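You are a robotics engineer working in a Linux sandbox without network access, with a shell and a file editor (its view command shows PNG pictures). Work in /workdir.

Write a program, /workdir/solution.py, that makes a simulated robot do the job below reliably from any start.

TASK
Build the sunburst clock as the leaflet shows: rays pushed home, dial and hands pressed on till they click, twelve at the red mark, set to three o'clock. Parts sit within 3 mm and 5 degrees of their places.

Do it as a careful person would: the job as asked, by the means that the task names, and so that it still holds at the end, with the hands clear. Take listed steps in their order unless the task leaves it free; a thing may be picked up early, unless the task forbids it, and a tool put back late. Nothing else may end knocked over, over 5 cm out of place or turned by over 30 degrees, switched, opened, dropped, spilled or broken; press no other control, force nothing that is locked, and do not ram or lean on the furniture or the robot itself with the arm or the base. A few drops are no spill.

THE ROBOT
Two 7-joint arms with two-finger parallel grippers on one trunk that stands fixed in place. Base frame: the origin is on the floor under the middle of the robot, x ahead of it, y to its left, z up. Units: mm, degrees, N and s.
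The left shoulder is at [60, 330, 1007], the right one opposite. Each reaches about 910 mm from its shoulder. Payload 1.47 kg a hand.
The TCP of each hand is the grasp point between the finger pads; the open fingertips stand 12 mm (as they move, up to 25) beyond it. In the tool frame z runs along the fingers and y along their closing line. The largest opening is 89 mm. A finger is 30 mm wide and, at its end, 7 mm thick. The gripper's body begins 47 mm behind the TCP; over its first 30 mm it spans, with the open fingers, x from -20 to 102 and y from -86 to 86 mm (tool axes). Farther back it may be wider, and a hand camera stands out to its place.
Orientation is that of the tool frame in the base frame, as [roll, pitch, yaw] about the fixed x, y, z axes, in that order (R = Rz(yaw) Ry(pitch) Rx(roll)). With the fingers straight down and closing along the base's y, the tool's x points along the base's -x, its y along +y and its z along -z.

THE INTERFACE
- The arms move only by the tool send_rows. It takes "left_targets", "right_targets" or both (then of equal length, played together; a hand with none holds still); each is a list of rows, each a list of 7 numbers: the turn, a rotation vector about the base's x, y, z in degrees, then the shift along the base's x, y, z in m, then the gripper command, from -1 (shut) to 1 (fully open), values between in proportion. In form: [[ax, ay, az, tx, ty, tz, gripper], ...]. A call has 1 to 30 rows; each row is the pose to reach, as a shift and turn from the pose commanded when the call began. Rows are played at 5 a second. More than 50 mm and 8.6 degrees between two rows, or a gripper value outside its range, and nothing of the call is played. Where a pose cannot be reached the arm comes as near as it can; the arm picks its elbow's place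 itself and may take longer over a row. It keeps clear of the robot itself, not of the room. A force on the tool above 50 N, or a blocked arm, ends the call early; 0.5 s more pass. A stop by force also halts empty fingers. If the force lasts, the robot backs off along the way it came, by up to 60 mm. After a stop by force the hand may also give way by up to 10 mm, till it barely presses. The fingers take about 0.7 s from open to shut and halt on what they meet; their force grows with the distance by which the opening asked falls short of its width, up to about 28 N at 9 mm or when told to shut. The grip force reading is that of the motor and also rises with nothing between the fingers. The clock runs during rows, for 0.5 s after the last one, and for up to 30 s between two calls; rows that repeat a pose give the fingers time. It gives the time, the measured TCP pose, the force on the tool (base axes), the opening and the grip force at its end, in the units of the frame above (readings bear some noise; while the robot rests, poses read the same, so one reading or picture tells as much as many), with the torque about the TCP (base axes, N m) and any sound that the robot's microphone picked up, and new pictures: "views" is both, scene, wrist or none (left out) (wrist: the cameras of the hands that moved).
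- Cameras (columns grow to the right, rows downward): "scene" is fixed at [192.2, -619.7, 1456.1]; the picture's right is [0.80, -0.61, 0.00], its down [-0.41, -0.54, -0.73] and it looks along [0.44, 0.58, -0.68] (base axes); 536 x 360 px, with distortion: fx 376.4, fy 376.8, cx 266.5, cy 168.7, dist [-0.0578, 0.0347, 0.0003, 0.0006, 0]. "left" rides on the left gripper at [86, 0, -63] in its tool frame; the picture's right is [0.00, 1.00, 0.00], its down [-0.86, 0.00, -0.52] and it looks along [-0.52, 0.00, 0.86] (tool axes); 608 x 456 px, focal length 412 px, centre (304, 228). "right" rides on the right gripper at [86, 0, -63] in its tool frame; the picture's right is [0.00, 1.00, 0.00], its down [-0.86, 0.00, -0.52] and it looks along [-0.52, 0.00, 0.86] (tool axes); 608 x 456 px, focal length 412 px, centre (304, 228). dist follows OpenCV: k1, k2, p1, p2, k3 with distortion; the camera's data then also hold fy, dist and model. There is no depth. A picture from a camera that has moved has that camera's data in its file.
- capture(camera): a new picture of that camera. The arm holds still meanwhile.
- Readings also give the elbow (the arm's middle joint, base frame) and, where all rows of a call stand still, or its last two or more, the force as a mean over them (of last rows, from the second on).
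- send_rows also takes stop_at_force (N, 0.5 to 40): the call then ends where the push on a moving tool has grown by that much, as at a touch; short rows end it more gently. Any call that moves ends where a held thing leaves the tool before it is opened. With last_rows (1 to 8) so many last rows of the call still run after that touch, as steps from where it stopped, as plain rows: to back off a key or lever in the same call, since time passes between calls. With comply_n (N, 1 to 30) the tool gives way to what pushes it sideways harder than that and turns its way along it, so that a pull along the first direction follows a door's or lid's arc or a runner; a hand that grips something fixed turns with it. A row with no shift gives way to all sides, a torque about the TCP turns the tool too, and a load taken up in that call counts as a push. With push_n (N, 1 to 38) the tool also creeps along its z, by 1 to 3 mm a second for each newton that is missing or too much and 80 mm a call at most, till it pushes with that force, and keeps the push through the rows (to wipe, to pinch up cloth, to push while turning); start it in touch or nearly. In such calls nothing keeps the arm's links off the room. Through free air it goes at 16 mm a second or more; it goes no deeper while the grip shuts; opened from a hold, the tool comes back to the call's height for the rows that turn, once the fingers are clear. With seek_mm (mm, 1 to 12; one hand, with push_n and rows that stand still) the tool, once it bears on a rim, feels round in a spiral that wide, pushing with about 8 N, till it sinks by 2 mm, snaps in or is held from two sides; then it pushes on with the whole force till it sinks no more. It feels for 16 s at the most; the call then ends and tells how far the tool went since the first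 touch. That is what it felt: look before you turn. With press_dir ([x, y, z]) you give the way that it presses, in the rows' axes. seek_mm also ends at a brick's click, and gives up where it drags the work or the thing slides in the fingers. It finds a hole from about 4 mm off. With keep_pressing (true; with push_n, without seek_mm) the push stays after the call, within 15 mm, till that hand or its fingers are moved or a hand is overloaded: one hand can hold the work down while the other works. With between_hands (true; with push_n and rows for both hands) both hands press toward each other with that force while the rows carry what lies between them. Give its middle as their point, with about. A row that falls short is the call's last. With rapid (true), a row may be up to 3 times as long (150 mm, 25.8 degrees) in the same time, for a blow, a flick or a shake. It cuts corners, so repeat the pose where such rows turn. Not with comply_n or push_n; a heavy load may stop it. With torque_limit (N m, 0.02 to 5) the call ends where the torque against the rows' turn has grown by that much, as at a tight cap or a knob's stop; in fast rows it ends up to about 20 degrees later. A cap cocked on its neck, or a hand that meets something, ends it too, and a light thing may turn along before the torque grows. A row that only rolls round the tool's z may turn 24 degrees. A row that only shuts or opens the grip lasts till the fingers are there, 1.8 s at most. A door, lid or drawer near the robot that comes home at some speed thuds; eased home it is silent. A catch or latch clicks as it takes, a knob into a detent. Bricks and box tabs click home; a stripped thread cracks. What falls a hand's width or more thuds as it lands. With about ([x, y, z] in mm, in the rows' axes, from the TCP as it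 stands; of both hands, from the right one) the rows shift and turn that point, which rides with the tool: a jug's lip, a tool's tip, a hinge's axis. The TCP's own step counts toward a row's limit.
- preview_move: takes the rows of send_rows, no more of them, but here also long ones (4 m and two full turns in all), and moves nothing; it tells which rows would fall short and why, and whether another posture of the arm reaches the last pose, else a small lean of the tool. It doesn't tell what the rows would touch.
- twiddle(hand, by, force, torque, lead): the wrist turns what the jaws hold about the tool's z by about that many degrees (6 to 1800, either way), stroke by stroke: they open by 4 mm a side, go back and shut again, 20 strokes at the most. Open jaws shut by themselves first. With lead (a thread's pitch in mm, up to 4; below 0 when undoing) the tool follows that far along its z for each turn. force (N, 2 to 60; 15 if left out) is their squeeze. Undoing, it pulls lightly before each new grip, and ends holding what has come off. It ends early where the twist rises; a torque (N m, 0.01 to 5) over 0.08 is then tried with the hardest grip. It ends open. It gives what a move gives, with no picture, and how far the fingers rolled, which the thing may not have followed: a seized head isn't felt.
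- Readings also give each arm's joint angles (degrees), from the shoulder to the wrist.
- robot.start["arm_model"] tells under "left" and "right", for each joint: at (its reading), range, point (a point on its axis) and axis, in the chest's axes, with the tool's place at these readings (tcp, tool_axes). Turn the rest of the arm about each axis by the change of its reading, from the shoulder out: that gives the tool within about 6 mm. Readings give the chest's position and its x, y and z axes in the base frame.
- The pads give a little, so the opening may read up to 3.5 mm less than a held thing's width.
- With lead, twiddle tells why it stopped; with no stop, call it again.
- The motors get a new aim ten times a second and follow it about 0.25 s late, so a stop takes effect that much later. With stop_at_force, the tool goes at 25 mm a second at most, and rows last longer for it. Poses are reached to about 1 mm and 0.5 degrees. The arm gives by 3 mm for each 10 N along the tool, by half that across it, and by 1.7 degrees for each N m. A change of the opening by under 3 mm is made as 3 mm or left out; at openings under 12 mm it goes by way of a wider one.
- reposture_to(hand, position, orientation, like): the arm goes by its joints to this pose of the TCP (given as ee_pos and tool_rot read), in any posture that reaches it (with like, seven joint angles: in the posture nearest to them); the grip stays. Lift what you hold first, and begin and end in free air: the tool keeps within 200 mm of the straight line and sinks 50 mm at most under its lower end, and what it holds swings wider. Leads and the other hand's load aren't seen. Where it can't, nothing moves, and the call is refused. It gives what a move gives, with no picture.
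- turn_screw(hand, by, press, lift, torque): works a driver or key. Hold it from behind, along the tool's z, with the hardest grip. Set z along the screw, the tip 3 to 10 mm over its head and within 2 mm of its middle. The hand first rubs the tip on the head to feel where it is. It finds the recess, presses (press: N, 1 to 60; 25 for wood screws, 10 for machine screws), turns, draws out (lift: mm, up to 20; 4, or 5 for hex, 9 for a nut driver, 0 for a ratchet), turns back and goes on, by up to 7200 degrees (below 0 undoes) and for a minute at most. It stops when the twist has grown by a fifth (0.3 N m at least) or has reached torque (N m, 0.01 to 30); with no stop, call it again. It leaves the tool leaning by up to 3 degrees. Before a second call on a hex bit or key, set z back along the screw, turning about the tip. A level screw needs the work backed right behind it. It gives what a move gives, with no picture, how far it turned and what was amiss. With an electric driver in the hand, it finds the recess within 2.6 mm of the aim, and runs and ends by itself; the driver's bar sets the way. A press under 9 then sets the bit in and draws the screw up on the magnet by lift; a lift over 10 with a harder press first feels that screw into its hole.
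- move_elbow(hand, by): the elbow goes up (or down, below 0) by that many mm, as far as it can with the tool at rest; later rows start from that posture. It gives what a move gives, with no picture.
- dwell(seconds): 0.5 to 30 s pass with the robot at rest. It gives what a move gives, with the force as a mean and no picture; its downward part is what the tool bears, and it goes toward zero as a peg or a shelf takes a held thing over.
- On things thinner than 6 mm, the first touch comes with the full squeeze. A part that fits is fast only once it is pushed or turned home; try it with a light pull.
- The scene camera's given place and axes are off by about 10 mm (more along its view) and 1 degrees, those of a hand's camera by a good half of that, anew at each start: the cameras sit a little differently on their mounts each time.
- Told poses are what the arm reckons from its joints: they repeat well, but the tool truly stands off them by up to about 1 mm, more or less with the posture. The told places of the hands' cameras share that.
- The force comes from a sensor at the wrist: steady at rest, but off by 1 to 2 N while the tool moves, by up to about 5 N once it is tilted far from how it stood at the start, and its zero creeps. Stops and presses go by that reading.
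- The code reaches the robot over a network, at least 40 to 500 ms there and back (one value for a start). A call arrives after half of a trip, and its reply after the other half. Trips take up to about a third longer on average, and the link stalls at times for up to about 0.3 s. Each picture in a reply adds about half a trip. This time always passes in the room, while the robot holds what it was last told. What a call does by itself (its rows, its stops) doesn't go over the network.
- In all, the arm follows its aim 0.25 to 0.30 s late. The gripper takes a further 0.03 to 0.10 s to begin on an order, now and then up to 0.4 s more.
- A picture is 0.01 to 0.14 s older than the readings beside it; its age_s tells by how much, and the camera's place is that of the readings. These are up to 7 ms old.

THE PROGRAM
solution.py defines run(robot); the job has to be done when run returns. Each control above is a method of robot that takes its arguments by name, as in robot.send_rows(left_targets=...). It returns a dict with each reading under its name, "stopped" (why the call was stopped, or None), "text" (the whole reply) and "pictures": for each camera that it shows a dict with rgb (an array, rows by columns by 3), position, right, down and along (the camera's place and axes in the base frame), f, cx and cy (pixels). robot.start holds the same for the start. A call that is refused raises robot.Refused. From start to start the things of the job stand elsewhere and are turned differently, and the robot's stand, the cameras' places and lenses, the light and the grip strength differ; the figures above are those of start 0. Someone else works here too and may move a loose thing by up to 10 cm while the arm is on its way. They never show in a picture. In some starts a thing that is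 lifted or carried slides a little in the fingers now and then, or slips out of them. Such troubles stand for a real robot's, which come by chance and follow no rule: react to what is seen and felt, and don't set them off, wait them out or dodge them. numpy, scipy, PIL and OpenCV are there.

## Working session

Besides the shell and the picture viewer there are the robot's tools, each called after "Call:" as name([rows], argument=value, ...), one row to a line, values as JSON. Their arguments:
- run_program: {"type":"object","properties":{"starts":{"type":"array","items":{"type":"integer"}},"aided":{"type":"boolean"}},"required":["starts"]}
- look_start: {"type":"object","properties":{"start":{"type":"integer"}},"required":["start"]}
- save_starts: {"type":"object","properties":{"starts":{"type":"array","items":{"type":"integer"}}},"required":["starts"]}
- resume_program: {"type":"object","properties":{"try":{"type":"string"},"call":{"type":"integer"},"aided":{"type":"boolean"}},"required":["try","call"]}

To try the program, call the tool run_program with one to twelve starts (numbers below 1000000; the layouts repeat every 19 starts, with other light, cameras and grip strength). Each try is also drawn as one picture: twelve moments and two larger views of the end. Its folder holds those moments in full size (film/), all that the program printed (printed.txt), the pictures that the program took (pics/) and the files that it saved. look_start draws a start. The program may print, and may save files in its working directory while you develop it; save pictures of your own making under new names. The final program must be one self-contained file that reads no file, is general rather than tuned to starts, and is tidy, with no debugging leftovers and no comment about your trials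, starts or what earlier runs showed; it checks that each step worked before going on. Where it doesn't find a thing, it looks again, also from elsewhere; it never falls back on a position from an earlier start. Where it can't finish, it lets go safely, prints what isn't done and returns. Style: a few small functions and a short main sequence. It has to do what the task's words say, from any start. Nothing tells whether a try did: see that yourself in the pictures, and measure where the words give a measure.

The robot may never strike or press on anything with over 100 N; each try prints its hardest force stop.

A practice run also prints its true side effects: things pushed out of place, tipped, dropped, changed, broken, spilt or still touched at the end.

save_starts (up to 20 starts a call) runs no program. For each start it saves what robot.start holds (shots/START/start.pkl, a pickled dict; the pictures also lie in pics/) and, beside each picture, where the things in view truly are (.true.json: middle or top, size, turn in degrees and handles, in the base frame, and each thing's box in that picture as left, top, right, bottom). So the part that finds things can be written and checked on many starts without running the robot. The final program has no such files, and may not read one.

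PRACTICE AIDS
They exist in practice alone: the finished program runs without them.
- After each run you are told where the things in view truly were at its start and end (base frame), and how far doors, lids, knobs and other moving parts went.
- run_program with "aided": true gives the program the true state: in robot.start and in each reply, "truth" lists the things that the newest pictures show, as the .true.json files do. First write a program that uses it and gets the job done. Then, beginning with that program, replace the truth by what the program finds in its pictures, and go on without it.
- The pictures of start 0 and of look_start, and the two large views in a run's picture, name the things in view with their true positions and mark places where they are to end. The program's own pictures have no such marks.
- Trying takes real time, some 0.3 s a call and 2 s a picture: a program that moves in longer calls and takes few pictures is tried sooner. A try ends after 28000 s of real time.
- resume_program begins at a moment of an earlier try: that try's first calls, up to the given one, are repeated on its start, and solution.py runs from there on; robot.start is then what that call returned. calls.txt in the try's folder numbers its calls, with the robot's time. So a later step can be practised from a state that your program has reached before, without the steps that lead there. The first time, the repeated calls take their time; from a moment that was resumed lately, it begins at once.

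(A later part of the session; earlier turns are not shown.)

Call:
run_program(starts=[117,123,136,142,148], aided=true)

```text
start 117: the program ran to its end; ended at 1907 s after 1010 calls; force stops 0; side effects: none; picture: runs/038_start117/film.png
truly, at the start (base frame, mm): clock drum middle [708.0, -60.0, 756.0], turned -171.0 degrees; walnut ray middle [613.0, 214.0, 752.0], turned -93.0 degrees; brass rod middle [590.0, -424.0, 750.0], turned -90.0 degrees; walnut ray middle [659.0, 212.0, 752.0], turned -93.0 degrees; brass rod middle [625.0, -424.0, 750.0], turned -90.0 degrees; walnut ray middle [705.0, 209.0, 752.0], turned -93.0 degrees; brass rod middle [660.0, -424.0, 750.0], turned -90.0 degrees; walnut ray middle [751.0, 207.0, 752.0], turned -93.0 degrees; brass rod middle [605.0, -543.0, 737.0], turned -161.0 degrees; walnut ray middle [797.0, 205.0, 752.0], turned -93.0 degrees; brass rod middle [551.0, -376.0, 737.0], turned 85.0 degrees; walnut ray middle [843.0, 202.0, 752.0], turned -93.0 degrees; brass rod middle [726.0, -536.0, 737.0], turned -2.0 degrees; clock dial middle [885.0, -453.0, 755.0], turned 108.0 degrees; short hour hand middle [679.0, 315.0, 742.0], turned -3.0 degrees; long minute hand middle [798.0, 309.0, 743.0], turned -93.0 degrees
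truly, at the end (base frame, mm): clock drum middle [662.0, -53.0, 756.0], turned -146.0 degrees; walnut ray middle [710.0, 42.0, 740.0], turned 62.0 degrees; brass rod middle [583.0, -104.0, 740.0], turned -148.0 degrees; walnut ray middle [767.0, -45.0, 739.0], turned 4.0 degrees; brass rod middle [656.0, 42.0, 740.0], turned 93.0 degrees; walnut ray middle [721.0, -141.0, 739.0], turned -57.0 degrees; brass rod middle [741.0, 0.0, 740.0], turned 34.0 degrees; walnut ray middle [615.0, -148.0, 740.0], turned -117.0 degrees; brass rod middle [578.0, -11.0, 740.0], turned 152.0 degrees; walnut ray middle [555.0, -59.0, 738.0], turned -177.0 degrees; brass rod middle [748.0, -93.0, 740.0], turned -24.0 degrees; walnut ray middle [601.0, 34.0, 738.0], turned 125.0 degrees; brass rod middle [668.0, -147.0, 740.0], turned -87.0 degrees; clock dial middle [662.0, -53.0, 761.0], turned -147.0 degrees; short hour hand middle [649.0, -62.0, 773.0], turned -146.0 degrees; long minute hand middle [675.0, -73.0, 782.0], turned -147.0 degrees
Trying again: the fingers missed the drum
The clock is built.
calls 1010 cpu 135

start 123: the program ran to its end; ended at 1874 s after 988 calls; force stops 0; side effects: none; picture: runs/038_start123/film.png
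truly, at the start (base frame, mm): clock drum middle [726.0, -106.0, 756.0], turned -71.0 degrees; walnut ray middle [610.0, 181.0, 752.0], turned -94.0 degrees; brass rod middle [583.0, -466.0, 750.0], turned -96.0 degrees; walnut ray middle [656.0, 177.0, 752.0], turned -94.0 degrees; brass rod middle [618.0, -470.0, 750.0], turned -96.0 degrees; walnut ray middle [702.0, 174.0, 752.0], turned -94.0 degrees; brass rod middle [686.0, -391.0, 737.0], turned 164.0 degrees; walnut ray middle [748.0, 170.0, 752.0], turned -94.0 degrees; brass rod middle [687.0, -477.0, 750.0], turned -96.0 degrees; walnut ray middle [794.0, 167.0, 752.0], turned -94.0 degrees; brass rod middle [722.0, -481.0, 750.0], turned -96.0 degrees; walnut ray middle [839.0, 163.0, 752.0], turned -94.0 degrees; brass rod middle [757.0, -485.0, 750.0], turned -96.0 degrees; clock dial middle [890.0, -547.0, 751.0], turned 70.0 degrees; short hour hand middle [678.0, 280.0, 742.0], turned -4.0 degrees; long minute hand middle [797.0, 271.0, 743.0], turned -94.0 degrees
truly, at the end (base frame, mm): clock drum middle [663.0, -59.0, 756.0], turned -91.0 degrees; walnut ray middle [719.0, 31.0, 738.0], turned 58.0 degrees; brass rod middle [745.0, -107.0, 740.0], turned -29.0 degrees; walnut ray middle [769.0, -61.0, 739.0], turned 0.0 degrees; brass rod middle [579.0, -102.0, 740.0], turned -154.0 degrees; walnut ray middle [714.0, -153.0, 740.0], turned -62.0 degrees; brass rod middle [583.0, -9.0, 740.0], turned 148.0 degrees; walnut ray middle [606.0, -149.0, 738.0], turned -123.0 degrees; brass rod middle [666.0, 36.0, 740.0], turned 88.0 degrees; walnut ray middle [557.0, -57.0, 738.0], turned 179.0 degrees; brass rod middle [745.0, -14.0, 740.0], turned 29.0 degrees; walnut ray middle [612.0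, 34.0, 740.0], turned 119.0 degrees; brass rod middle [659.0, -153.0, 740.0], turned -93.0 degrees; clock dial middle [891.0, -556.0, 750.0], turned 70.0 degrees; short hour hand middle [678.0, 280.0, 742.0], turned -4.0 degrees; long minute hand middle [797.0, 271.0, 743.0], turned -94.0 degrees
Trying again: the dial is out of reach
Trying again: the dial is out of reach
Trying again: the dial is out of reach
Trying again: the dial is out of reach
Trying again: the dial is out of reach
Trying again: the dial is out of reach
Not done: dial, hour hand, minute hand, last check
calls 988 cpu 127

start 136: the program ran to its end; ended at 2551 s after 1229 calls; force stops 0; side effects: none; picture: runs/038_start136/film.png
truly, at the start (base frame, mm): clock drum middle [708.0, -60.0, 756.0], turned -171.0 degrees; walnut ray middle [613.0, 214.0, 752.0], turned -93.0 degrees; brass rod middle [590.0, -424.0, 750.0], turned -90.0 degrees; walnut ray middle [659.0, 212.0, 752.0], turned -93.0 degrees; brass rod middle [625.0, -424.0, 750.0], turned -90.0 degrees; walnut ray middle [705.0, 209.0, 752.0], turned -93.0 degrees; brass rod middle [660.0, -424.0, 750.0], turned -90.0 degrees; walnut ray middle [751.0, 207.0, 752.0], turned -93.0 degrees; brass rod middle [605.0, -543.0, 737.0], turned -161.0 degrees; walnut ray middle [797.0, 205.0, 752.0], turned -93.0 degrees; brass rod middle [551.0, -376.0, 737.0], turned 85.0 degrees; walnut ray middle [843.0, 202.0, 752.0], turned -93.0 degrees; brass rod middle [726.0, -536.0, 737.0], turned -2.0 degrees; clock dial middle [885.0, -453.0, 755.0], turned 108.0 degrees; short hour hand middle [679.0, 315.0, 742.0], turned -3.0 degrees; long minute hand middle [798.0, 309.0, 743.0], turned -93.0 degrees
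truly, at the end (base frame, mm): clock drum middle [664.0, -43.0, 756.0], turned -143.0 degrees; walnut ray middle [707.0, 55.0, 740.0], turned 65.0 degrees; brass rod middle [588.0, -100.0, 740.0], turned -141.0 degrees; walnut ray middle [770.0, -30.0, 738.0], turned 7.0 degrees; brass rod middle [654.0, 51.0, 740.0], turned 95.0 degrees; walnut ray middle [727.0, -128.0, 739.0], turned -54.0 degrees; brass rod middle [740.0, 13.0, 740.0], turned 35.0 degrees; walnut ray middle [620.0, -140.0, 740.0], turned -114.0 degrees; brass rod middle [577.0, -5.0, 740.0], turned 156.0 degrees; walnut ray middle [558.0, -54.0, 738.0], turned -175.0 degrees; brass rod middle [752.0, -80.0, 740.0], turned -23.0 degrees; walnut ray middle [600.0, 42.0, 738.0], turned 127.0 degrees; brass rod middle [674.0, -136.0, 740.0], turned -83.0 degrees; clock dial middle [664.0, -43.0, 761.0], turned -144.0 degrees; short hour hand middle [651.0, -52.0, 773.0], turned -143.0 degrees; long minute hand middle [678.0, -62.0, 782.0], turned -144.0 degrees
Trying again: the fingers missed the walnut ray
Trying again: stopped in row 9 (left hand): the held thing left the tool; the commanded pose is now the measur
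Trying again: the fingers met something on the way to the walnut ray on its edge
Trying again: the fingers met something on the way to the walnut ray on its edge
Trying again: no walnut ray is in sight
The clock is built.
calls 1229 cpu 301

start 142: the program ran to its end; ended at 2197 s after 987 calls; force stops 0; side effects: none; picture: runs/038_start142/film.png
truly, at the start (base frame, mm): clock drum middle [726.0, -106.0, 756.0], turned -71.0 degrees; walnut ray middle [610.0, 181.0, 752.0], turned -94.0 degrees; brass rod middle [583.0, -466.0, 750.0], turned -96.0 degrees; walnut ray middle [656.0, 177.0, 752.0], turned -94.0 degrees; brass rod middle [618.0, -470.0, 750.0], turned -96.0 degrees; walnut ray middle [702.0, 174.0, 752.0], turned -94.0 degrees; brass rod middle [686.0, -391.0, 737.0], turned 164.0 degrees; walnut ray middle [748.0, 170.0, 752.0], turned -94.0 degrees; brass rod middle [687.0, -477.0, 750.0], turned -96.0 degrees; walnut ray middle [794.0, 167.0, 752.0], turned -94.0 degrees; brass rod middle [722.0, -481.0, 750.0], turned -96.0 degrees; walnut ray middle [839.0, 163.0, 752.0], turned -94.0 degrees; brass rod middle [757.0, -485.0, 750.0], turned -96.0 degrees; clock dial middle [890.0, -547.0, 751.0], turned 70.0 degrees; short hour hand middle [678.0, 280.0, 742.0], turned -4.0 degrees; long minute hand middle [797.0, 271.0, 743.0], turned -94.0 degrees
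truly, at the end (base frame, mm): clock drum middle [657.0, -66.0, 756.0], turned -92.0 degrees; walnut ray middle [713.0, 24.0, 738.0], turned 58.0 degrees; brass rod middle [738.0, -116.0, 740.0], turned -32.0 degrees; walnut ray middle [763.0, -70.0, 739.0], turned -2.0 degrees; brass rod middle [574.0, -110.0, 740.0], turned -154.0 degrees; walnut ray middle [707.0, -160.0, 740.0], turned -62.0 degrees; brass rod middle [578.0, -15.0, 740.0], turned 146.0 degrees; walnut ray middle [599.0, -157.0, 738.0], turned -123.0 degrees; brass rod middle [661.0, 28.0, 740.0], turned 88.0 degrees; walnut ray middle [551.0, -64.0, 738.0], turned 180.0 degrees; brass rod middle [740.0, -21.0, 740.0], turned 29.0 degrees; walnut ray middle [607.0, 27.0, 740.0], turned 118.0 degrees; brass rod middle [656.0, -161.0, 740.0], turned -90.0 degrees; clock dial middle [889.0, -547.0, 751.0], turned 70.0 degrees; short hour hand middle [678.0, 280.0, 742.0], turned -4.0 degrees; long minute hand middle [797.0, 271.0, 743.0], turned -94.0 degrees
Trying again: the dial is out of reach
Trying again: the dial is out of reach
Trying again: the dial is out of reach
Trying again: the dial is out of reach
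Trying again: the dial is out of reach
Trying again: the dial is out of reach
Not done: dial, hour hand, minute hand, last check
calls 987 cpu 138

start 148: the program ran to its end; ended at 2226 s after 992 calls; force stops 0; side effects: none; picture: runs/038_start148/film.png
truly, at the start (base frame, mm): clock drum middle [727.0, -103.0, 756.0], turned 112.0 degrees; walnut ray middle [559.0, 173.0, 752.0], turned -94.0 degrees; brass rod middle [505.0, -405.0, 741.0], turned 110.0 degrees; walnut ray middle [605.0, 170.0, 752.0], turned -94.0 degrees; brass rod middle [572.0, -391.0, 750.0], turned -93.0 degrees; walnut ray middle [650.0, 167.0, 752.0], turned -94.0 degrees; brass rod middle [607.0, -393.0, 750.0], turned -93.0 degrees; walnut ray middle [696.0, 164.0, 752.0], turned -94.0 degrees; brass rod middle [602.0, -474.0, 745.0], turned 174.0 degrees; walnut ray middle [742.0, 161.0, 752.0], turned -94.0 degrees; brass rod middle [677.0, -397.0, 750.0], turned -93.0 degrees; walnut ray middle [788.0, 158.0, 752.0], turned -94.0 degrees; brass rod middle [712.0, -399.0, 750.0], turned -93.0 degrees; clock dial middle [821.0, -419.0, 755.0], turned 94.0 degrees; short hour hand middle [626.0, 273.0, 742.0], turned -4.0 degrees; long minute hand middle [744.0, 265.0, 743.0], turned -94.0 degrees
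truly, at the end (base frame, mm): clock drum middle [617.0, -113.0, 756.0], turned 96.0 degrees; walnut ray middle [661.0, -17.0, 738.0], turned 65.0 degrees; brass rod middle [628.0, -207.0, 740.0], turned -83.0 degrees; walnut ray middle [724.0, -101.0, 738.0], turned 7.0 degrees; brass rod middle [704.0, -151.0, 740.0], turned -23.0 degrees; walnut ray middle [679.0, -200.0, 740.0], turned -55.0 degrees; brass rod middle [541.0, -168.0, 740.0], turned -145.0 degrees; walnut ray middle [572.0, -211.0, 738.0], turned -115.0 degrees; brass rod middle [693.0, -57.0, 740.0], turned 37.0 degrees; walnut ray middle [511.0, -124.0, 739.0], turned -175.0 degrees; brass rod middle [531.0, -75.0, 740.0], turned 155.0 degrees; walnut ray middle [555.0, -27.0, 740.0], turned 125.0 degrees; brass rod middle [607.0, -19.0, 740.0], turned 95.0 degrees; clock dial middle [617.0, -113.0, 761.0], turned 96.0 degrees; short hour hand middle [615.0, -98.0, 773.0], turned 96.0 degrees; long minute hand middle [592.0, -116.0, 782.0], turned 96.0 degrees
Trying again: the fingers missed the walnut ray
The clock is built.
calls 992 cpu 142
```

```bash
cd /workdir && wc -l s/*.py && cat s/a_base.py && cat s/e_handling.py
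```

```text
   292 s/a_base.py
   100 s/b_shapes.py
   240 s/c_vision.py
   205 s/d_survey.py
    32 s/dev.py
   164 s/e_handling.py
     4 s/ed.py
   257 s/f_rays.py
   160 s/g_face.py
    73 s/hooks.py
    43 s/rp.py
    19 s/t1.py
    32 s/t10.py
    12 s/t11.py
    22 s/t12.py
    20 s/t13.py
     9 s/t14.py
    11 s/t15.py
     7 s/t16.py
    11 s/t17.py
    10 s/t18.py
    10 s/t19.py
    22 s/t2.py
    18 s/t20.py
    13 s/t21.py
    16 s/t22.py
    12 s/t23.py
    17 s/t24.py
    15 s/t25.py
    15 s/t26.py
    19 s/t27.py
    14 s/t28.py
    16 s/t29.py
    57 s/t3.py
    20 s/t30.py
    11 s/t31.py
    27 s/t32.py
    22 s/t33.py
    20 s/t34.py
    37 s/t35.py
    19 s/t4.py
    22 s/t5.py
     9 s/t6.py
    14 s/t7.py
    15 s/t8.py
    10 s/t9.py
    82 s/tape.py
    48 s/z_main.py
  2323 total
"""Builds the sunburst clock: walnut rays, brass rods, dial, hour hand, minute hand.

Lengths are in mm, angles in degrees, forces in N, places in the base frame.
"""
from contextlib import suppress
from dataclasses import dataclass, field, replace
from itertools import chain, product

import cv2
import numpy as np
from scipy import fft, ndimage
from scipy.optimize import least_squares
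from scipy.spatial.transform import Rotation


class Setback(Exception):
    """A step did not work; it may be tried again."""


# ---------------------------------------------------------------- geometry

UP = np.array([0.0, 0.0, 1.0])
FLIP = np.diag([1.0, -1.0, -1.0])


def turn(vector):
    return Rotation.from_rotvec(vector, degrees=True).as_matrix()


def turn_vector(axes):
    return Rotation.from_matrix(axes).as_rotvec(degrees=True)


def spin(angle):
    return turn(angle * UP)


def along(heading):
    return spin(heading)[:, 0]


def heading_of(vector):
    return np.degrees(np.arctan2(vector[1], vector[0]))


def wrap(angle, period=360):
    return (angle + period / 2) % period - period / 2


def unit(vectors):
    return vectors / np.maximum(np.linalg.norm(vectors, axis=-1, keepdims=True), 1e-9)


def apart(a, b):
    """Distance seen from above."""
    return np.linalg.norm(np.asarray(a)[..., :2] - np.asarray(b)[..., :2], axis=-1)


def at_height(point, z):
    return np.array([point[0], point[1], z])


def tilt_of(normal):
    """Rotation vector that takes the vertical to this direction."""
    return unit(np.cross(UP, normal)) * np.degrees(np.arccos(np.clip(normal[2], -1, 1)))


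def tool_axes(camera_side, lean=0.0, toward=0.0):
    """Fingers down and leaning toward a heading, with the camera on the given side."""
    return turn(-lean * along(toward + 90)) @ spin(camera_side) @ FLIP


def heading_and_tilt(axes):
    tilt = tilt_of(axes[:, 2])
    return heading_of(turn(-tilt) @ axes[:, 0]), tilt


class Pose:
    def __init__(self, place, axes):
        self.place, self.axes = np.array(place, float), axes
        self.score = 0.0

    @property
    def heading(self):
        return heading_of(self.axes[:, 0])

    def __call__(self, points):
        return self.place + np.asarray(points, float) @ self.axes.T

    def __matmul__(self, other):
        return Pose(self(other.place), self.axes @ other.axes)

    def inverse(self):
        return Pose(-self.place @ self.axes, self.axes.T)

    def local(self, points):
        return (points - self.place) @ self.axes

    def nudged(self, change):
        """Shifted by change[:3] and turned by change[3:], in its own axes."""
        return Pose(self(change[:3]), self.axes @ turn(change[3:]))

    def shifted(self, shift):
        return Pose(self.place + shift, self.axes)


# ---------------------------------------------------------------- the robot

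CAMERA_PLACE = np.array([86.0, 0.0, -63.0])
CAMERA_AXES = Rotation.from_matrix([[0, 1, 0], [-0.8566, 0, -0.5161], [-0.5161, 0, 0.8566]]).as_matrix()
CAMERA_SLANT = 31.0
WIDE_OPEN = 88.8
UPRIGHT_REACH = 715
STILL = (np.zeros(3), np.zeros(3))


def fingertip(gap):
    """How far the fingertips stand beyond the TCP."""
    return np.interp(gap, [0, 24, 50, 70, 89], [24.6, 25.5, 23.0, 19.0, 12.6])


class Arm:
    """One arm with its gripper and camera. Both arms share the dict of readings and the list of sounds."""

    def __init__(self, robot, name, readings, sounds):
        self.robot, self.name, self.readings, self.sounds = robot, name, readings, sounds
        self.side = 1 if name == "left" else -1
        self.shoulder = np.array([60.0, 330.0 * self.side, 1007.0])
        self.partner = None
        self.opening = WIDE_OPEN
        self.source = None      # pose in which it took what it carries
        self.trouble = []       # places where its work was broken off
        self.mount = np.zeros(6)
        self.wound = self.outward(self.tcp) + self.side * self.joints[6]
        self.track_heading()

    def read(self, key):
        return np.array(self.readings[f"{self.name}_{key}"], float)

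    @property
    def tcp(self):
        return self.read("ee_pos")

    @property
    def pose(self):
        return Pose(self.tcp, Rotation.from_euler("xyz", self.read("tool_rot"), degrees=True).as_matrix())

    @property
    def joints(self):
        return self.read("joint angles")

    @property
    def gap(self):
        return float(self.read("finger_gap"))

    def outward(self, point):
        return heading_of(point - self.shoulder)

    def reaches(self, point, fingers):
        """Can the fingers get down to this point on the table, pointing that way?"""
        lean = np.degrees(np.arcsin(fingers @ along(self.outward(point))))
        reach = np.interp(lean, [-45, 0, 20, 30, 40, 50], [470, UPRIGHT_REACH, 795, 825, 850, 868])
        return apart(point, self.shoulder) <= reach

    def least_lean(self, point, heading, lean=0):
        """The most upright axes, leaning toward a heading, with which the fingers reach a point."""
        while lean < 45 and not self.reaches(point, tool_axes(heading, lean, heading)[:, 2]):
            lean += 5
        return tool_axes(heading, lean, heading)

    def track_heading(self):
        """Keeps the camera's side as an angle that counts whole turns."""
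        self.wound += wrap(heading_and_tilt(self.pose.axes @ FLIP)[0] - self.wound)

    def rows(self, steps):
        grip = self.opening / WIDE_OPEN * 2 - 1
        return {f"{self.name}_targets": [[*map(float, rotation), *map(float, shift / 1000), grip]
                                         for rotation, shift in steps]}

    def play(self, steps, **options):
        """Plays (turn, shift) steps. True if they ran to their end."""
        reply = self.robot.send_rows(**self.rows(steps), **options)
        self.readings.update(reply)
        self.sounds.append(str(reply.get("heard")))
        self.track_heading()
        return not reply["stopped"]

    def move(self, goal):
        """Goes straight to a pose, turning the wrist the way round that its joint allows. True if it got there."""
        heading, tilt = heading_and_tilt(goal.axes @ FLIP)
        heading = self.wound + wrap(heading - self.wound)
        twist = heading - self.outward(goal.place)
        if abs(twist) > 182 and abs(heading - self.wound) > 15:
            heading -= 360 * np.sign(twist)
        for _ in range(3):
            if self.joints[3] < 15:         # the elbow is overstretched
                self.reposture()
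            start = self.pose
            shift, swing, leaning = goal.place - start.place, heading - self.wound, tilt_of(-start.axes[:, 2])
            count = int(max(np.linalg.norm(shift) / 35, (abs(swing) + np.linalg.norm(tilt - leaning)) / 8.4)) + 1
            parts = np.arange(1, count + 1)[:20] / count
            ways = [turn(leaning + (tilt - leaning) * t) @ tool_axes(self.wound + swing * t) for t in parts]
            if not self.play([(turn_vector(way @ start.axes.T), shift * t) for way, t in zip(ways, parts)]):
                return False
            missed = np.linalg.norm(start.place + shift * parts[-1] - self.tcp)
            if count <= 20 and missed < 4 or missed > 12:
                return missed < 4 and abs(heading - self.wound) < 4
        return False

    def go(self, goal):
        if not self.move(goal):
            raise Setback(self.readings["stopped"] or f"the {self.name} hand did not get where it was sent")

    def ease(self, goal, **options):
        """A short move that ends slowly. True if it ran to its end."""
        shift, rotation = goal.place - self.tcp, turn_vector(goal.axes @ self.pose.axes.T)
        count = min(int(max(np.linalg.norm(shift), np.linalg.norm(rotation)) / 3) + 2, 28)
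        parts = [*(1 - np.linspace(1, 0, count + 1)[1:] ** 2), 1]
        return self.play([(rotation * t, shift * t) for t in parts], **options)

    def settle(self, goal):
        """A short move that is corrected until the readings match."""
        for _ in range(3):
            if not self.ease(goal):
                raise Setback(f"the {self.name} hand was stopped")
            if np.linalg.norm(goal.place - self.tcp) < 0.7:
                return

    def feel(self, goal):
        """A short move that ends at a touch. Gives the way that was left."""
        self.ease(goal, stop_at_force=4)
        return np.linalg.norm(goal.place - self.tcp)

    def probe(self, tool, way, offsets):
        """Tries to advance from a pose, shifted by one offset after another. True once nothing is in the way."""
        for offset in offsets:
            self.settle(tool.shifted(offset))
            idle = self.steady_force()
            if self.ease(self.pose.shifted(way), stop_at_force=6) and (idle - self.steady_force()) @ unit(way) < 1.5:
                return True
            self.ease(self.pose.shifted(-way))
        return False

    def jaws(self, opening):
        self.opening, self.source = opening, None
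        self.play([STILL])

    def grip(self, kind):
        self.jaws(0)
        if not -3.5 < self.gap - kind.width < 4:
            raise Setback(f"the fingers missed the {kind.name}")

    def steady_force(self):
        self.play([STILL] * 2)
        return self.read("wrist_force")

    def view(self):
        self.play([STILL], views="wrist")
        return View(self.readings["pictures"][self.name], self, (self, self.partner))

    def reposture(self):
        """Brings the arm into its usual posture, elbow bent and over the arm's line; the tool returns to its pose."""
        outward = self.outward(self.tcp)
        like = [-self.side * outward, 20, 0, max(self.joints[3], 60), 0, 50, self.side * (self.wound - outward)]
        with suppress(self.robot.Refused):
            self.readings.update(self.robot.reposture_to(
                hand=self.name, position=self.tcp.tolist(), orientation=self.read("tool_rot").tolist(),
                like=[float(angle) for angle in like]))

    def rest_shoulder(self):
        """High over the table, undoes the drift of the shoulder's joints toward their ends."""
        if max(abs(self.joints[[0, 2]])) > 70 and self.tcp[2] > 850:
            self.reposture()

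    def look_at(self, point, distance, axes):
        self.move(Pose(point - axes @ (CAMERA_AXES[2] * distance + CAMERA_PLACE), axes))
        self.rest_shoulder()
        return self.view()

    def look_down(self, point, height):
        self.opening = WIDE_OPEN
        return self.look_at(point, height, tool_axes(0, CAMERA_SLANT, 0))

    def rise(self, z):
        if self.tcp[2] < z - 3:
            self.go(Pose(at_height(self.tcp, z), self.pose.axes))

    def park(self):
        place = np.array([590, 450 * self.side, 950])
        if np.linalg.norm(place - self.tcp) > 10:
            self.move(Pose(place, tool_axes(np.clip(self.wound, -120, 120))))
            self.rest_shoulder()

# ---------------------------------------------------------------- handling

CARRY = 70      # height over the table at which parts travel


def lowest(tool, gap, normal=UP):
    """Level of the fingers' lowest corner, along a normal."""
    x, y, z = normal @ tool.axes
    return normal @ tool.place + fingertip(gap) * z - 15 * abs(x) - (gap / 2 + 7) * abs(y)


def across_flats(dial, heading):
    """The heading nearest to the given one at which the jaws meet two flats of the dial's eight-sided knob."""
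    return heading + wrap(dial.heading + 22.5 - heading, 45)


def grip_axes(arm, kind, part):
    """The most upright way to hold a part that the arm can reach, with the camera well off the table."""
    outward = arm.outward(part.place)
    heading = across_flats(part, outward) if kind is DIAL else part.heading
    frame = part.axes if kind is WALNUT else turn(tilt_of(part.axes[:, 2])) @ spin(heading)
    options = [(abs(pitch) + 2.5 * abs(roll) + flip / 20 + max(abs(wrap(heading + flip - outward)) - 145, 0),
                frame @ turn([roll, 0, 0]) @ turn([0, pitch, 0]) @ tool_axes(flip))
               for pitch, roll, flip in product(range(-48, 49, 3), range(-27, 28, 3), (0, 180))]
    for _, axes in sorted(options, key=lambda option: option[0]):
        if axes[2, 0] > -0.25 and arm.reaches(part([kind.ahead, 0, 0]), axes[:, 2]):
            return axes
    raise Setback(f"the {kind.name} is out of reach")


def grip_pose(job, kind, part, axes):
    """Where the tool grips a part: between the fingertips, toward their low corner if they lean."""
    normal = UP if kind.lying else part.axes[:, 2]
    floor = max(job.table, part.place[2] - kind.under) if kind.lying else normal @ part.place
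    corner = -10 * np.clip(normal @ axes[:, 0] / 0.42, -1, 1)
    tool = Pose(part([kind.ahead, 0, kind.grip]) - axes @ [corner, 0, fingertip(kind.width) - 4.5], axes)
    deepest = min(lowest(tool, gap, normal) for gap in (kind.width, kind.opening))
    clearance = 0.4 if kind is ROD else 1.2
    return tool.shifted(max(0, floor + clearance - deepest) * normal)


def close_on(arm, kind, tool):
    """Comes down round a part and grips it."""
    arm.opening = kind.opening
    if arm.feel(tool) > 6:
        raise Setback(f"the fingers met something on the way to the {kind.name}")
    if arm.readings["stopped"] and kind is not ROD:
        arm.ease(arm.pose.shifted(0.7 * UP))
    arm.grip(kind)


def draw_aside(job, arm, rod, axes, shift):
    """Comes down round a rod, leaning away from the mat, and draws it off the mat's edge. Gives its new pose."""
    away = unit(shift)
    leaning = grip_pose(job, ROD, rod, turn(13 * np.cross(UP, away)) @ axes).shifted(1.5 * away)
    arm.go(leaning.nudged([0, 0, -25, 0, 0, 0]))
    arm.feel(leaning.shifted(1.2 * UP))
    arm.ease(arm.pose.shifted(shift - 1.5 * away + 0.5 * UP))
    return rod.shifted(shift)


def pick_up(job, arm, kind, view, part, misses=0):
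    """Takes a second, closer look at a part, grips and lifts it. Gives its pose in the tool's frame.

    After misses it tries other holds, the least cluttered first.
    """
    arm.opening = WIDE_OPEN if kind is DIAL else kind.opening
    for doubt in ((8, 8, 8, *np.array(kind.doubt[3:]) + [1, 5, 0]), (3, 3, 3, 3, 3, 2)):
        tool = grip_pose(job, kind, part, grip_axes(arm, kind, part))
        arm.go(tool.nudged([0, 0, -45, 0, 0, 0]))
        part, before = expect([view, arm.view()], kind, part, doubt), part
        if np.linalg.norm(part.place - before.place) < 12:
            break
    part.place[2] = max(part.place[2], job.table + kind.lying)
    if misses:
        holds = sorted(OTHER_HOLDS[kind], key=lambda hold: view.clutter(hold, part))
        kind = [*holds, kind][(misses - 1) % (len(holds) + 1)]
        arm.opening = kind.opening
    axes = grip_axes(arm, kind, part)
    if misses or np.linalg.norm(turn_vector(axes @ tool.axes.T)) > 20:
        arm.go(grip_pose(job, kind, part, axes).nudged([0, 0, -45, 0, 0, 0]))
    shift = mat_beside(job, view, part) if kind is ROD and part.place[2] < job.table + 9 else 0
    if abs(shift) > 2:
        part = draw_aside(job, arm, part, axes, shift * along(part.heading + 90))
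    close_on(arm, kind, grip_pose(job, kind, part, axes))
    arm.source = arm.pose
    held = arm.pose.inverse() @ part
    held.place[1] = 0
    arm.go(arm.pose.shifted(max(20, job.table + CARRY - part.place[2]) * UP))
    return held


def bring_over(job, arm, tool):
    """Carries what the hand holds to just over a pose of the tool."""
    arm.go(Pose(at_height(tool.place, max(arm.tcp[2], tool.place[2] + 20)), tool.axes))
    arm.go(tool.shifted(20 * UP))
    if arm.gap < 5:
        raise Setback("the part has slipped from the fingers")


def lay_down(job, arm, kind, held, pose):
    """Lays a ray on the table, with the jaws level."""
    x = unit(held.axes[:, 0] * [1, 0, 1])
    y = np.array([0, np.sign(held.axes[1, 1]), 0])
    tool = pose @ Pose(held.place, np.c_[x, y, np.cross(x, y)]).inverse()
    tool = tool.shifted(max(0.5, job.table + 1 - lowest(tool, kind.width)) * UP)
    bring_over(job, arm, tool)
    arm.feel(tool)
    withdraw(job, arm, kind)


def withdraw(job, arm, kind):
    arm.jaws(kind.opening)
    arm.rise(job.table + 130)


def let_go(job, arm):
    """Puts back or sets down whatever the hand holds, opens it and takes it out of the way."""
    def lift():
        arm.move(arm.pose.shifted(max(0, job.table + 130 - arm.tcp[2]) * UP))

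    if arm.tcp[2] < job.table + 120:
        arm.trouble.append(arm.tcp)
    if arm.opening == 0:
        arm.steady_force()
        if arm.gap > 3:
            if arm.source:
                lift()
                arm.move(Pose(at_height(arm.source.place, arm.tcp[2]), arm.source.axes))
                arm.move(arm.source.shifted(20 * UP))
            arm.feel(arm.pose.shifted((job.table - lowest(arm.pose, arm.gap)) * UP))
        arm.jaws(min(arm.gap + 14, WIDE_OPEN))
    lift()
    arm.park()


def grip_spindle(job, arm, toward, camera_side):
    axes = tool_axes(camera_side, 20, toward)
    offset = 10.5 * UP - 22 * axes[:, 2]
    arm.opening = WIDE_OPEN
    arm.go(Pose(job.clock.place + offset + 75 * UP, axes))
    job.clock = level(job, expect([arm.view()], DRUM, job.clock, (6, 6, 0.3, 0.1, 0.1, 4)))
    arm.opening = DRUM.opening
    arm.go(Pose(job.clock.place + offset + 30 * UP, axes))
    close_on(arm, DRUM, Pose(job.clock.place + offset, axes))


def turn_clock(job, arm, spot, angle):
    """Lifts the clock by its spindle and sets it down on a spot, turned by that angle or a part of it."""
    if apart(job.clock.place, arm.shoulder) > 755:
        arm = job.nearer_arm(job.clock.place)
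    angle /= np.ceil(abs(angle) / 75 + 1e-6)
    toward = arm.outward(job.clock.place) - angle / 2
    grip_spindle(job, arm, toward, toward)
    shift, offset = at_height(spot - job.clock.place, 0), arm.tcp - job.clock.place
    lift = UP * (7 if np.linalg.norm(shift) < 12 else 20)
    parts = np.linspace(0, 1, int(max(abs(angle) / 5, np.linalg.norm(shift) / 15)) + 2)
    path = [(0, 0.5), *((t, 1) for t in parts), (1, 1), (1, 0.6), (1, 0.3), (1, 0.1), (1, 0), (1, 0)]
    if not arm.play([(angle * t * UP, spin(angle * t) @ offset - offset + shift * t + lift * up) for t, up in path]):
        raise Setback("the clock did not turn freely")
    job.clock = Pose(job.clock.place + shift, spin(job.clock.heading + angle))
    job.nudged.clear()
    withdraw(job, arm, DRUM)
```

```bash
cd /workdir && cat s/g_face.py s/z_main.py
```

```text
# ---------------------------------------------------------------- dial and hands

STEPS = {DIAL: 14.5, HOUR: 22.5, MINUTE: 28.5}      # over the drum: where each one's stage of the spindle ends
POINTING = {DIAL: 0, HOUR: -90, MINUTE: 0}          # from the red mark, at three o'clock


def on_spindle(job, kind, heading):
    return Pose(job.clock.place + kind.home * UP, spin(heading))


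def see_face(job, arm):
    """Finds the clock with its dial on; the rays tell where the hidden mark is. Gives a view and the dial."""
    def showing(angle):
        rays = [in_socket(job, WALNUT, socket + angle).nudged(DROOP) for socket in SOCKETS[WALNUT]]
        return np.mean([view.agreement(WALNUT, ray) for ray in rays])

    view, dial = find(job, arm, DIAL, [job.clock.place], height=370)
    job.clock.place[:2] = dial.place[:2]
    dial = expect([view], DIAL, on_spindle(job, DIAL, dial.heading), (2, 2, 0.5, 0.2, 0.2, 1))
    job.clock.place[:2] = dial.place[:2]
    view.hide(job.clock(ring(68, 6, 32)[:, :3]))
    turned_by = max(np.arange(-30, 30, 0.5), key=showing)
    if showing(turned_by) < 0.35:
        raise Setback("the rays do not show round the dial")
    job.clock.axes = spin(job.clock.heading + turned_by)
    return view, dial


def put_on(job, arm, kind, held, dial=None):
    """Lowers the part in the hand over the spindle, nearly to its seat."""
    heading = job.clock.heading + POINTING[kind]
    if kind is DIAL:
        heading = arm.outward(job.clock.place) - heading_of(held.inverse().axes[:, 0])

    def tool(height):
        return Pose(job.clock.place + height * UP, spin(heading)) @ held.inverse()

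    above, entered = STEPS[MINUTE] + (6 if kind is DIAL else 4), STEPS[kind] - 2.7
    bring_over(job, arm, tool(above))
    for _ in range(2):
        view = arm.view()
        held = view.tool.inverse() @ expect([view], kind, view.tool @ held, (3, 3, 1, 2, 3, 8))
        if dial:
            dial = expect([view], DIAL, dial, (3, 3, 0.3, 0.1, 0.1, 2))
            job.clock.place[:2] = dial.place[:2]
        arm.ease(tool(above))
    offsets = [radius * along(a) for radius, count in ((0, 1), (1, 6), (2, 12)) for a in np.arange(count) * 360 / count]
    job.sounds.clear()
    if not arm.probe(tool(above), (entered - above) * UP, offsets):
        raise Setback(f"the {kind.name} does not slide onto the spindle")
    job.placed.append(kind)
    arm.source = None
    job.nudged.clear()
    arm.ease(arm.pose.shifted((kind.home + (1.5 if kind is DIAL else 2.5) - entered) * UP))


def press(job, arm, limit, twist=0.0):
    """Presses straight down until it clicks or the force is reached, twists if asked, and eases off."""
    start, idle, heard = arm.tcp, arm.steady_force(), len(job.sounds)
    force, sent = np.zeros(3), np.zeros(3)
    slant = UP + 0.27 * along(arm.outward(start))       # the arm gives way in this direction
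    while force[2] < limit and start[2] - arm.tcp[2] < 6 and sent[2] > -45 and not has_click(job.sounds[heard:]):
        step = at_height(0.3 * force, 0) - min(3.5, 1 + (limit - force[2]) / 3) * slant
        if not arm.play([(np.zeros(3), step * t) for t in (0.5, 1, 1, 1)]):
            raise Setback("the press was stopped")
        sent, force = sent + step, arm.read("wrist_force") - idle
    if twist:
        arm.play([(twist * t * UP, np.zeros(3)) for t in np.linspace(0, 1, int(abs(twist) / 4) + 3)])
    arm.play([(np.zeros(3), (arm.tcp - start - sent) * t) for t in (0.3, 0.6, 1, 1)])


def grip_hub(job, arm, kind, part, camera_side):
    """Takes a part that sits on the spindle, from straight above."""
    tool = grip_pose(job, kind, part, tool_axes(camera_side))
    arm.opening = kind.opening
    arm.go(tool.shifted(35 * UP))
    close_on(arm, kind, tool)


def press_top(job, arm, kind, part):
    """Presses on a hand's hub with the fingertips."""
    arm.jaws(7 if kind is HOUR else 2)
    tool = Pose(part.place + (fingertip(arm.opening) + 9) * UP, tool_axes(part.heading))
    arm.go(tool.shifted(15 * UP))
    arm.feel(tool)
    press(job, arm, 38)


def set_right(job, arm, kind, part):
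    """Turns a part on the spindle to where it must point and presses it on. True if nothing was left to do."""
    error, clicked = wrap(job.clock.heading + POINTING[kind] - part.heading), job.clicked(kind)
    if clicked and abs(error) < 3:
        return True
    if kind is not DIAL and abs(error) < 3:
        press_top(job, arm, kind, part)
    else:
        midway = arm.outward(part.place) - error / 2
        grip_hub(job, arm, kind, part, across_flats(part, midway) if kind is DIAL else midway + wrap(part.heading - midway, 180))
        if clicked:
            press(job, arm, 18, twist=error)
        else:
            arm.play([(error * t * UP, np.zeros(3)) for t in np.linspace(0, 1, int(abs(error) / 8) + 3)])
            if abs(error) < 10:
                press(job, arm, 38 if kind is DIAL else 18)
    withdraw(job, arm, kind)
    return False


def fit_dial(job):
    """One step toward a dial that is pressed on with its twelve at the red mark. True once it is."""
    if DIAL in job.placed:
        arm = job.nearer_arm(job.clock.place)
        return set_right(job, arm, DIAL, see_face(job, arm)[1])
    arm = job.right
    with suppress(Setback):
        see_drum(job, arm)
    put_on(job, arm, DIAL, pick_up(job, arm, DIAL, *find(job, arm, DIAL)))
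    withdraw(job, arm, DIAL)
    return False


def see_hand(job, arm, kind):
    """Finds a hand that sits on the spindle."""
    view = arm.look_down(job.clock.place, 220)
    dial = expect([view], DIAL, on_spindle(job, DIAL, job.clock.heading), (2, 2, 0.5, 0.2, 0.2, 3))
    job.clock.place[:2] = dial.place[:2]
    tried = [locate([view], kind, on_spindle(job, kind, job.clock.heading + POINTING[kind] + angle),
                    (0.5, 0.5, 0.3, 0.2, 0.2, 3), 1) for angle in range(-60, 61, 10)]
    guess = max(tried, key=lambda pose: pose.score + view.agreement(kind, pose, DARK))
    return expect([view], kind, guess, (1, 1, 0.3, 0.2, 0.2, 1))


def fit_hand(job, kind):
    """One step toward a hand that is pressed on and shows three o'clock. True once it is."""
    def fits(view, pose):
        brass = view.colour(pose(ring(5.3, 8, 12)[:, :3]), YELLOW) > 0.2
        return brass == (kind is MINUTE) and apart(pose.place, job.clock.place) > 5

    if kind in job.placed:
        arm = job.nearer_arm(job.clock.place)
        see_face(job, arm)
        return set_right(job, arm, kind, see_hand(job, arm, kind))
    arm = job.left
    arm.partner.park()
    dial = see_face(job, arm)[1]
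    put_on(job, arm, kind, pick_up(job, arm, kind, *find(job, arm, kind, wanted=fits, height=220)), dial)
    press(job, arm, 18)
    withdraw(job, arm, kind)
    return False


def check_over(job):
    """A last look at the rays and both hands. True if nothing had to be put right."""
    arm = job.nearer_arm(job.clock.place)
    view = see_face(job, arm)[0]
    states = {kind: inspect(job, view, kind) for kind in SOCKETS}
    if sum(map(len, states.values())) < 12:
        raise Setback("a ray is missing")
    return all_home(job, states, 1.7) and all(set_right(job, arm, kind, see_hand(job, arm, kind)) for kind in (HOUR, MINUTE))

# ---------------------------------------------------------------- the job


def get_ready(job):
    """Calibrates both cameras and picks the place to work at."""
    for arm in (job.right, job.left):
        if not arm.mount.any():
            arm.partner.park()
            job.table = (calibrate(job, arm) + job.table) / 2 if arm.partner.mount.any() else calibrate(job, arm)
    choose_spot(job, *survey(job))
    return True


def persist(job, step, rounds):
    """Repeats a step until it reports that it is done; after a setback the hands let go first."""
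    setbacks = 0
    for _ in range(rounds):
        try:
            if step():
                return True
        except (Setback, job.left.robot.Refused) as setback:
            print("Trying again:", setback)
            for arm in sorted((job.left, job.right), key=lambda arm: arm.tcp[2]):
                let_go(job, arm)
            setbacks += 1
            if setbacks == 10:
                break
    return False


def run(robot):
    job = Job(robot)
    steps = [("finding the drum", lambda: get_ready(job), 5),
             ("walnut rays", lambda: fit_rays(job, job.left, WALNUT), 40),
             ("brass rods", lambda: fit_rays(job, job.right, ROD), 50),
             ("dial", lambda: fit_dial(job), 12),
             ("hour hand", lambda: fit_hand(job, HOUR), 10),
             ("minute hand", lambda: fit_hand(job, MINUTE), 10),
             ("last check", lambda: check_over(job), 8)]
    while steps and persist(job, *steps[0][1:]):
        steps.pop(0)
        job.left.park()
        job.right.park()
    for arm in (job.left, job.right):
        let_go(job, arm)
        arm.move(Pose([400, 170 * arm.side, 1050], arm.pose.axes))
    print("Not done: " + ", ".join(step[0] for step in steps) if steps else "The clock is built.")
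```

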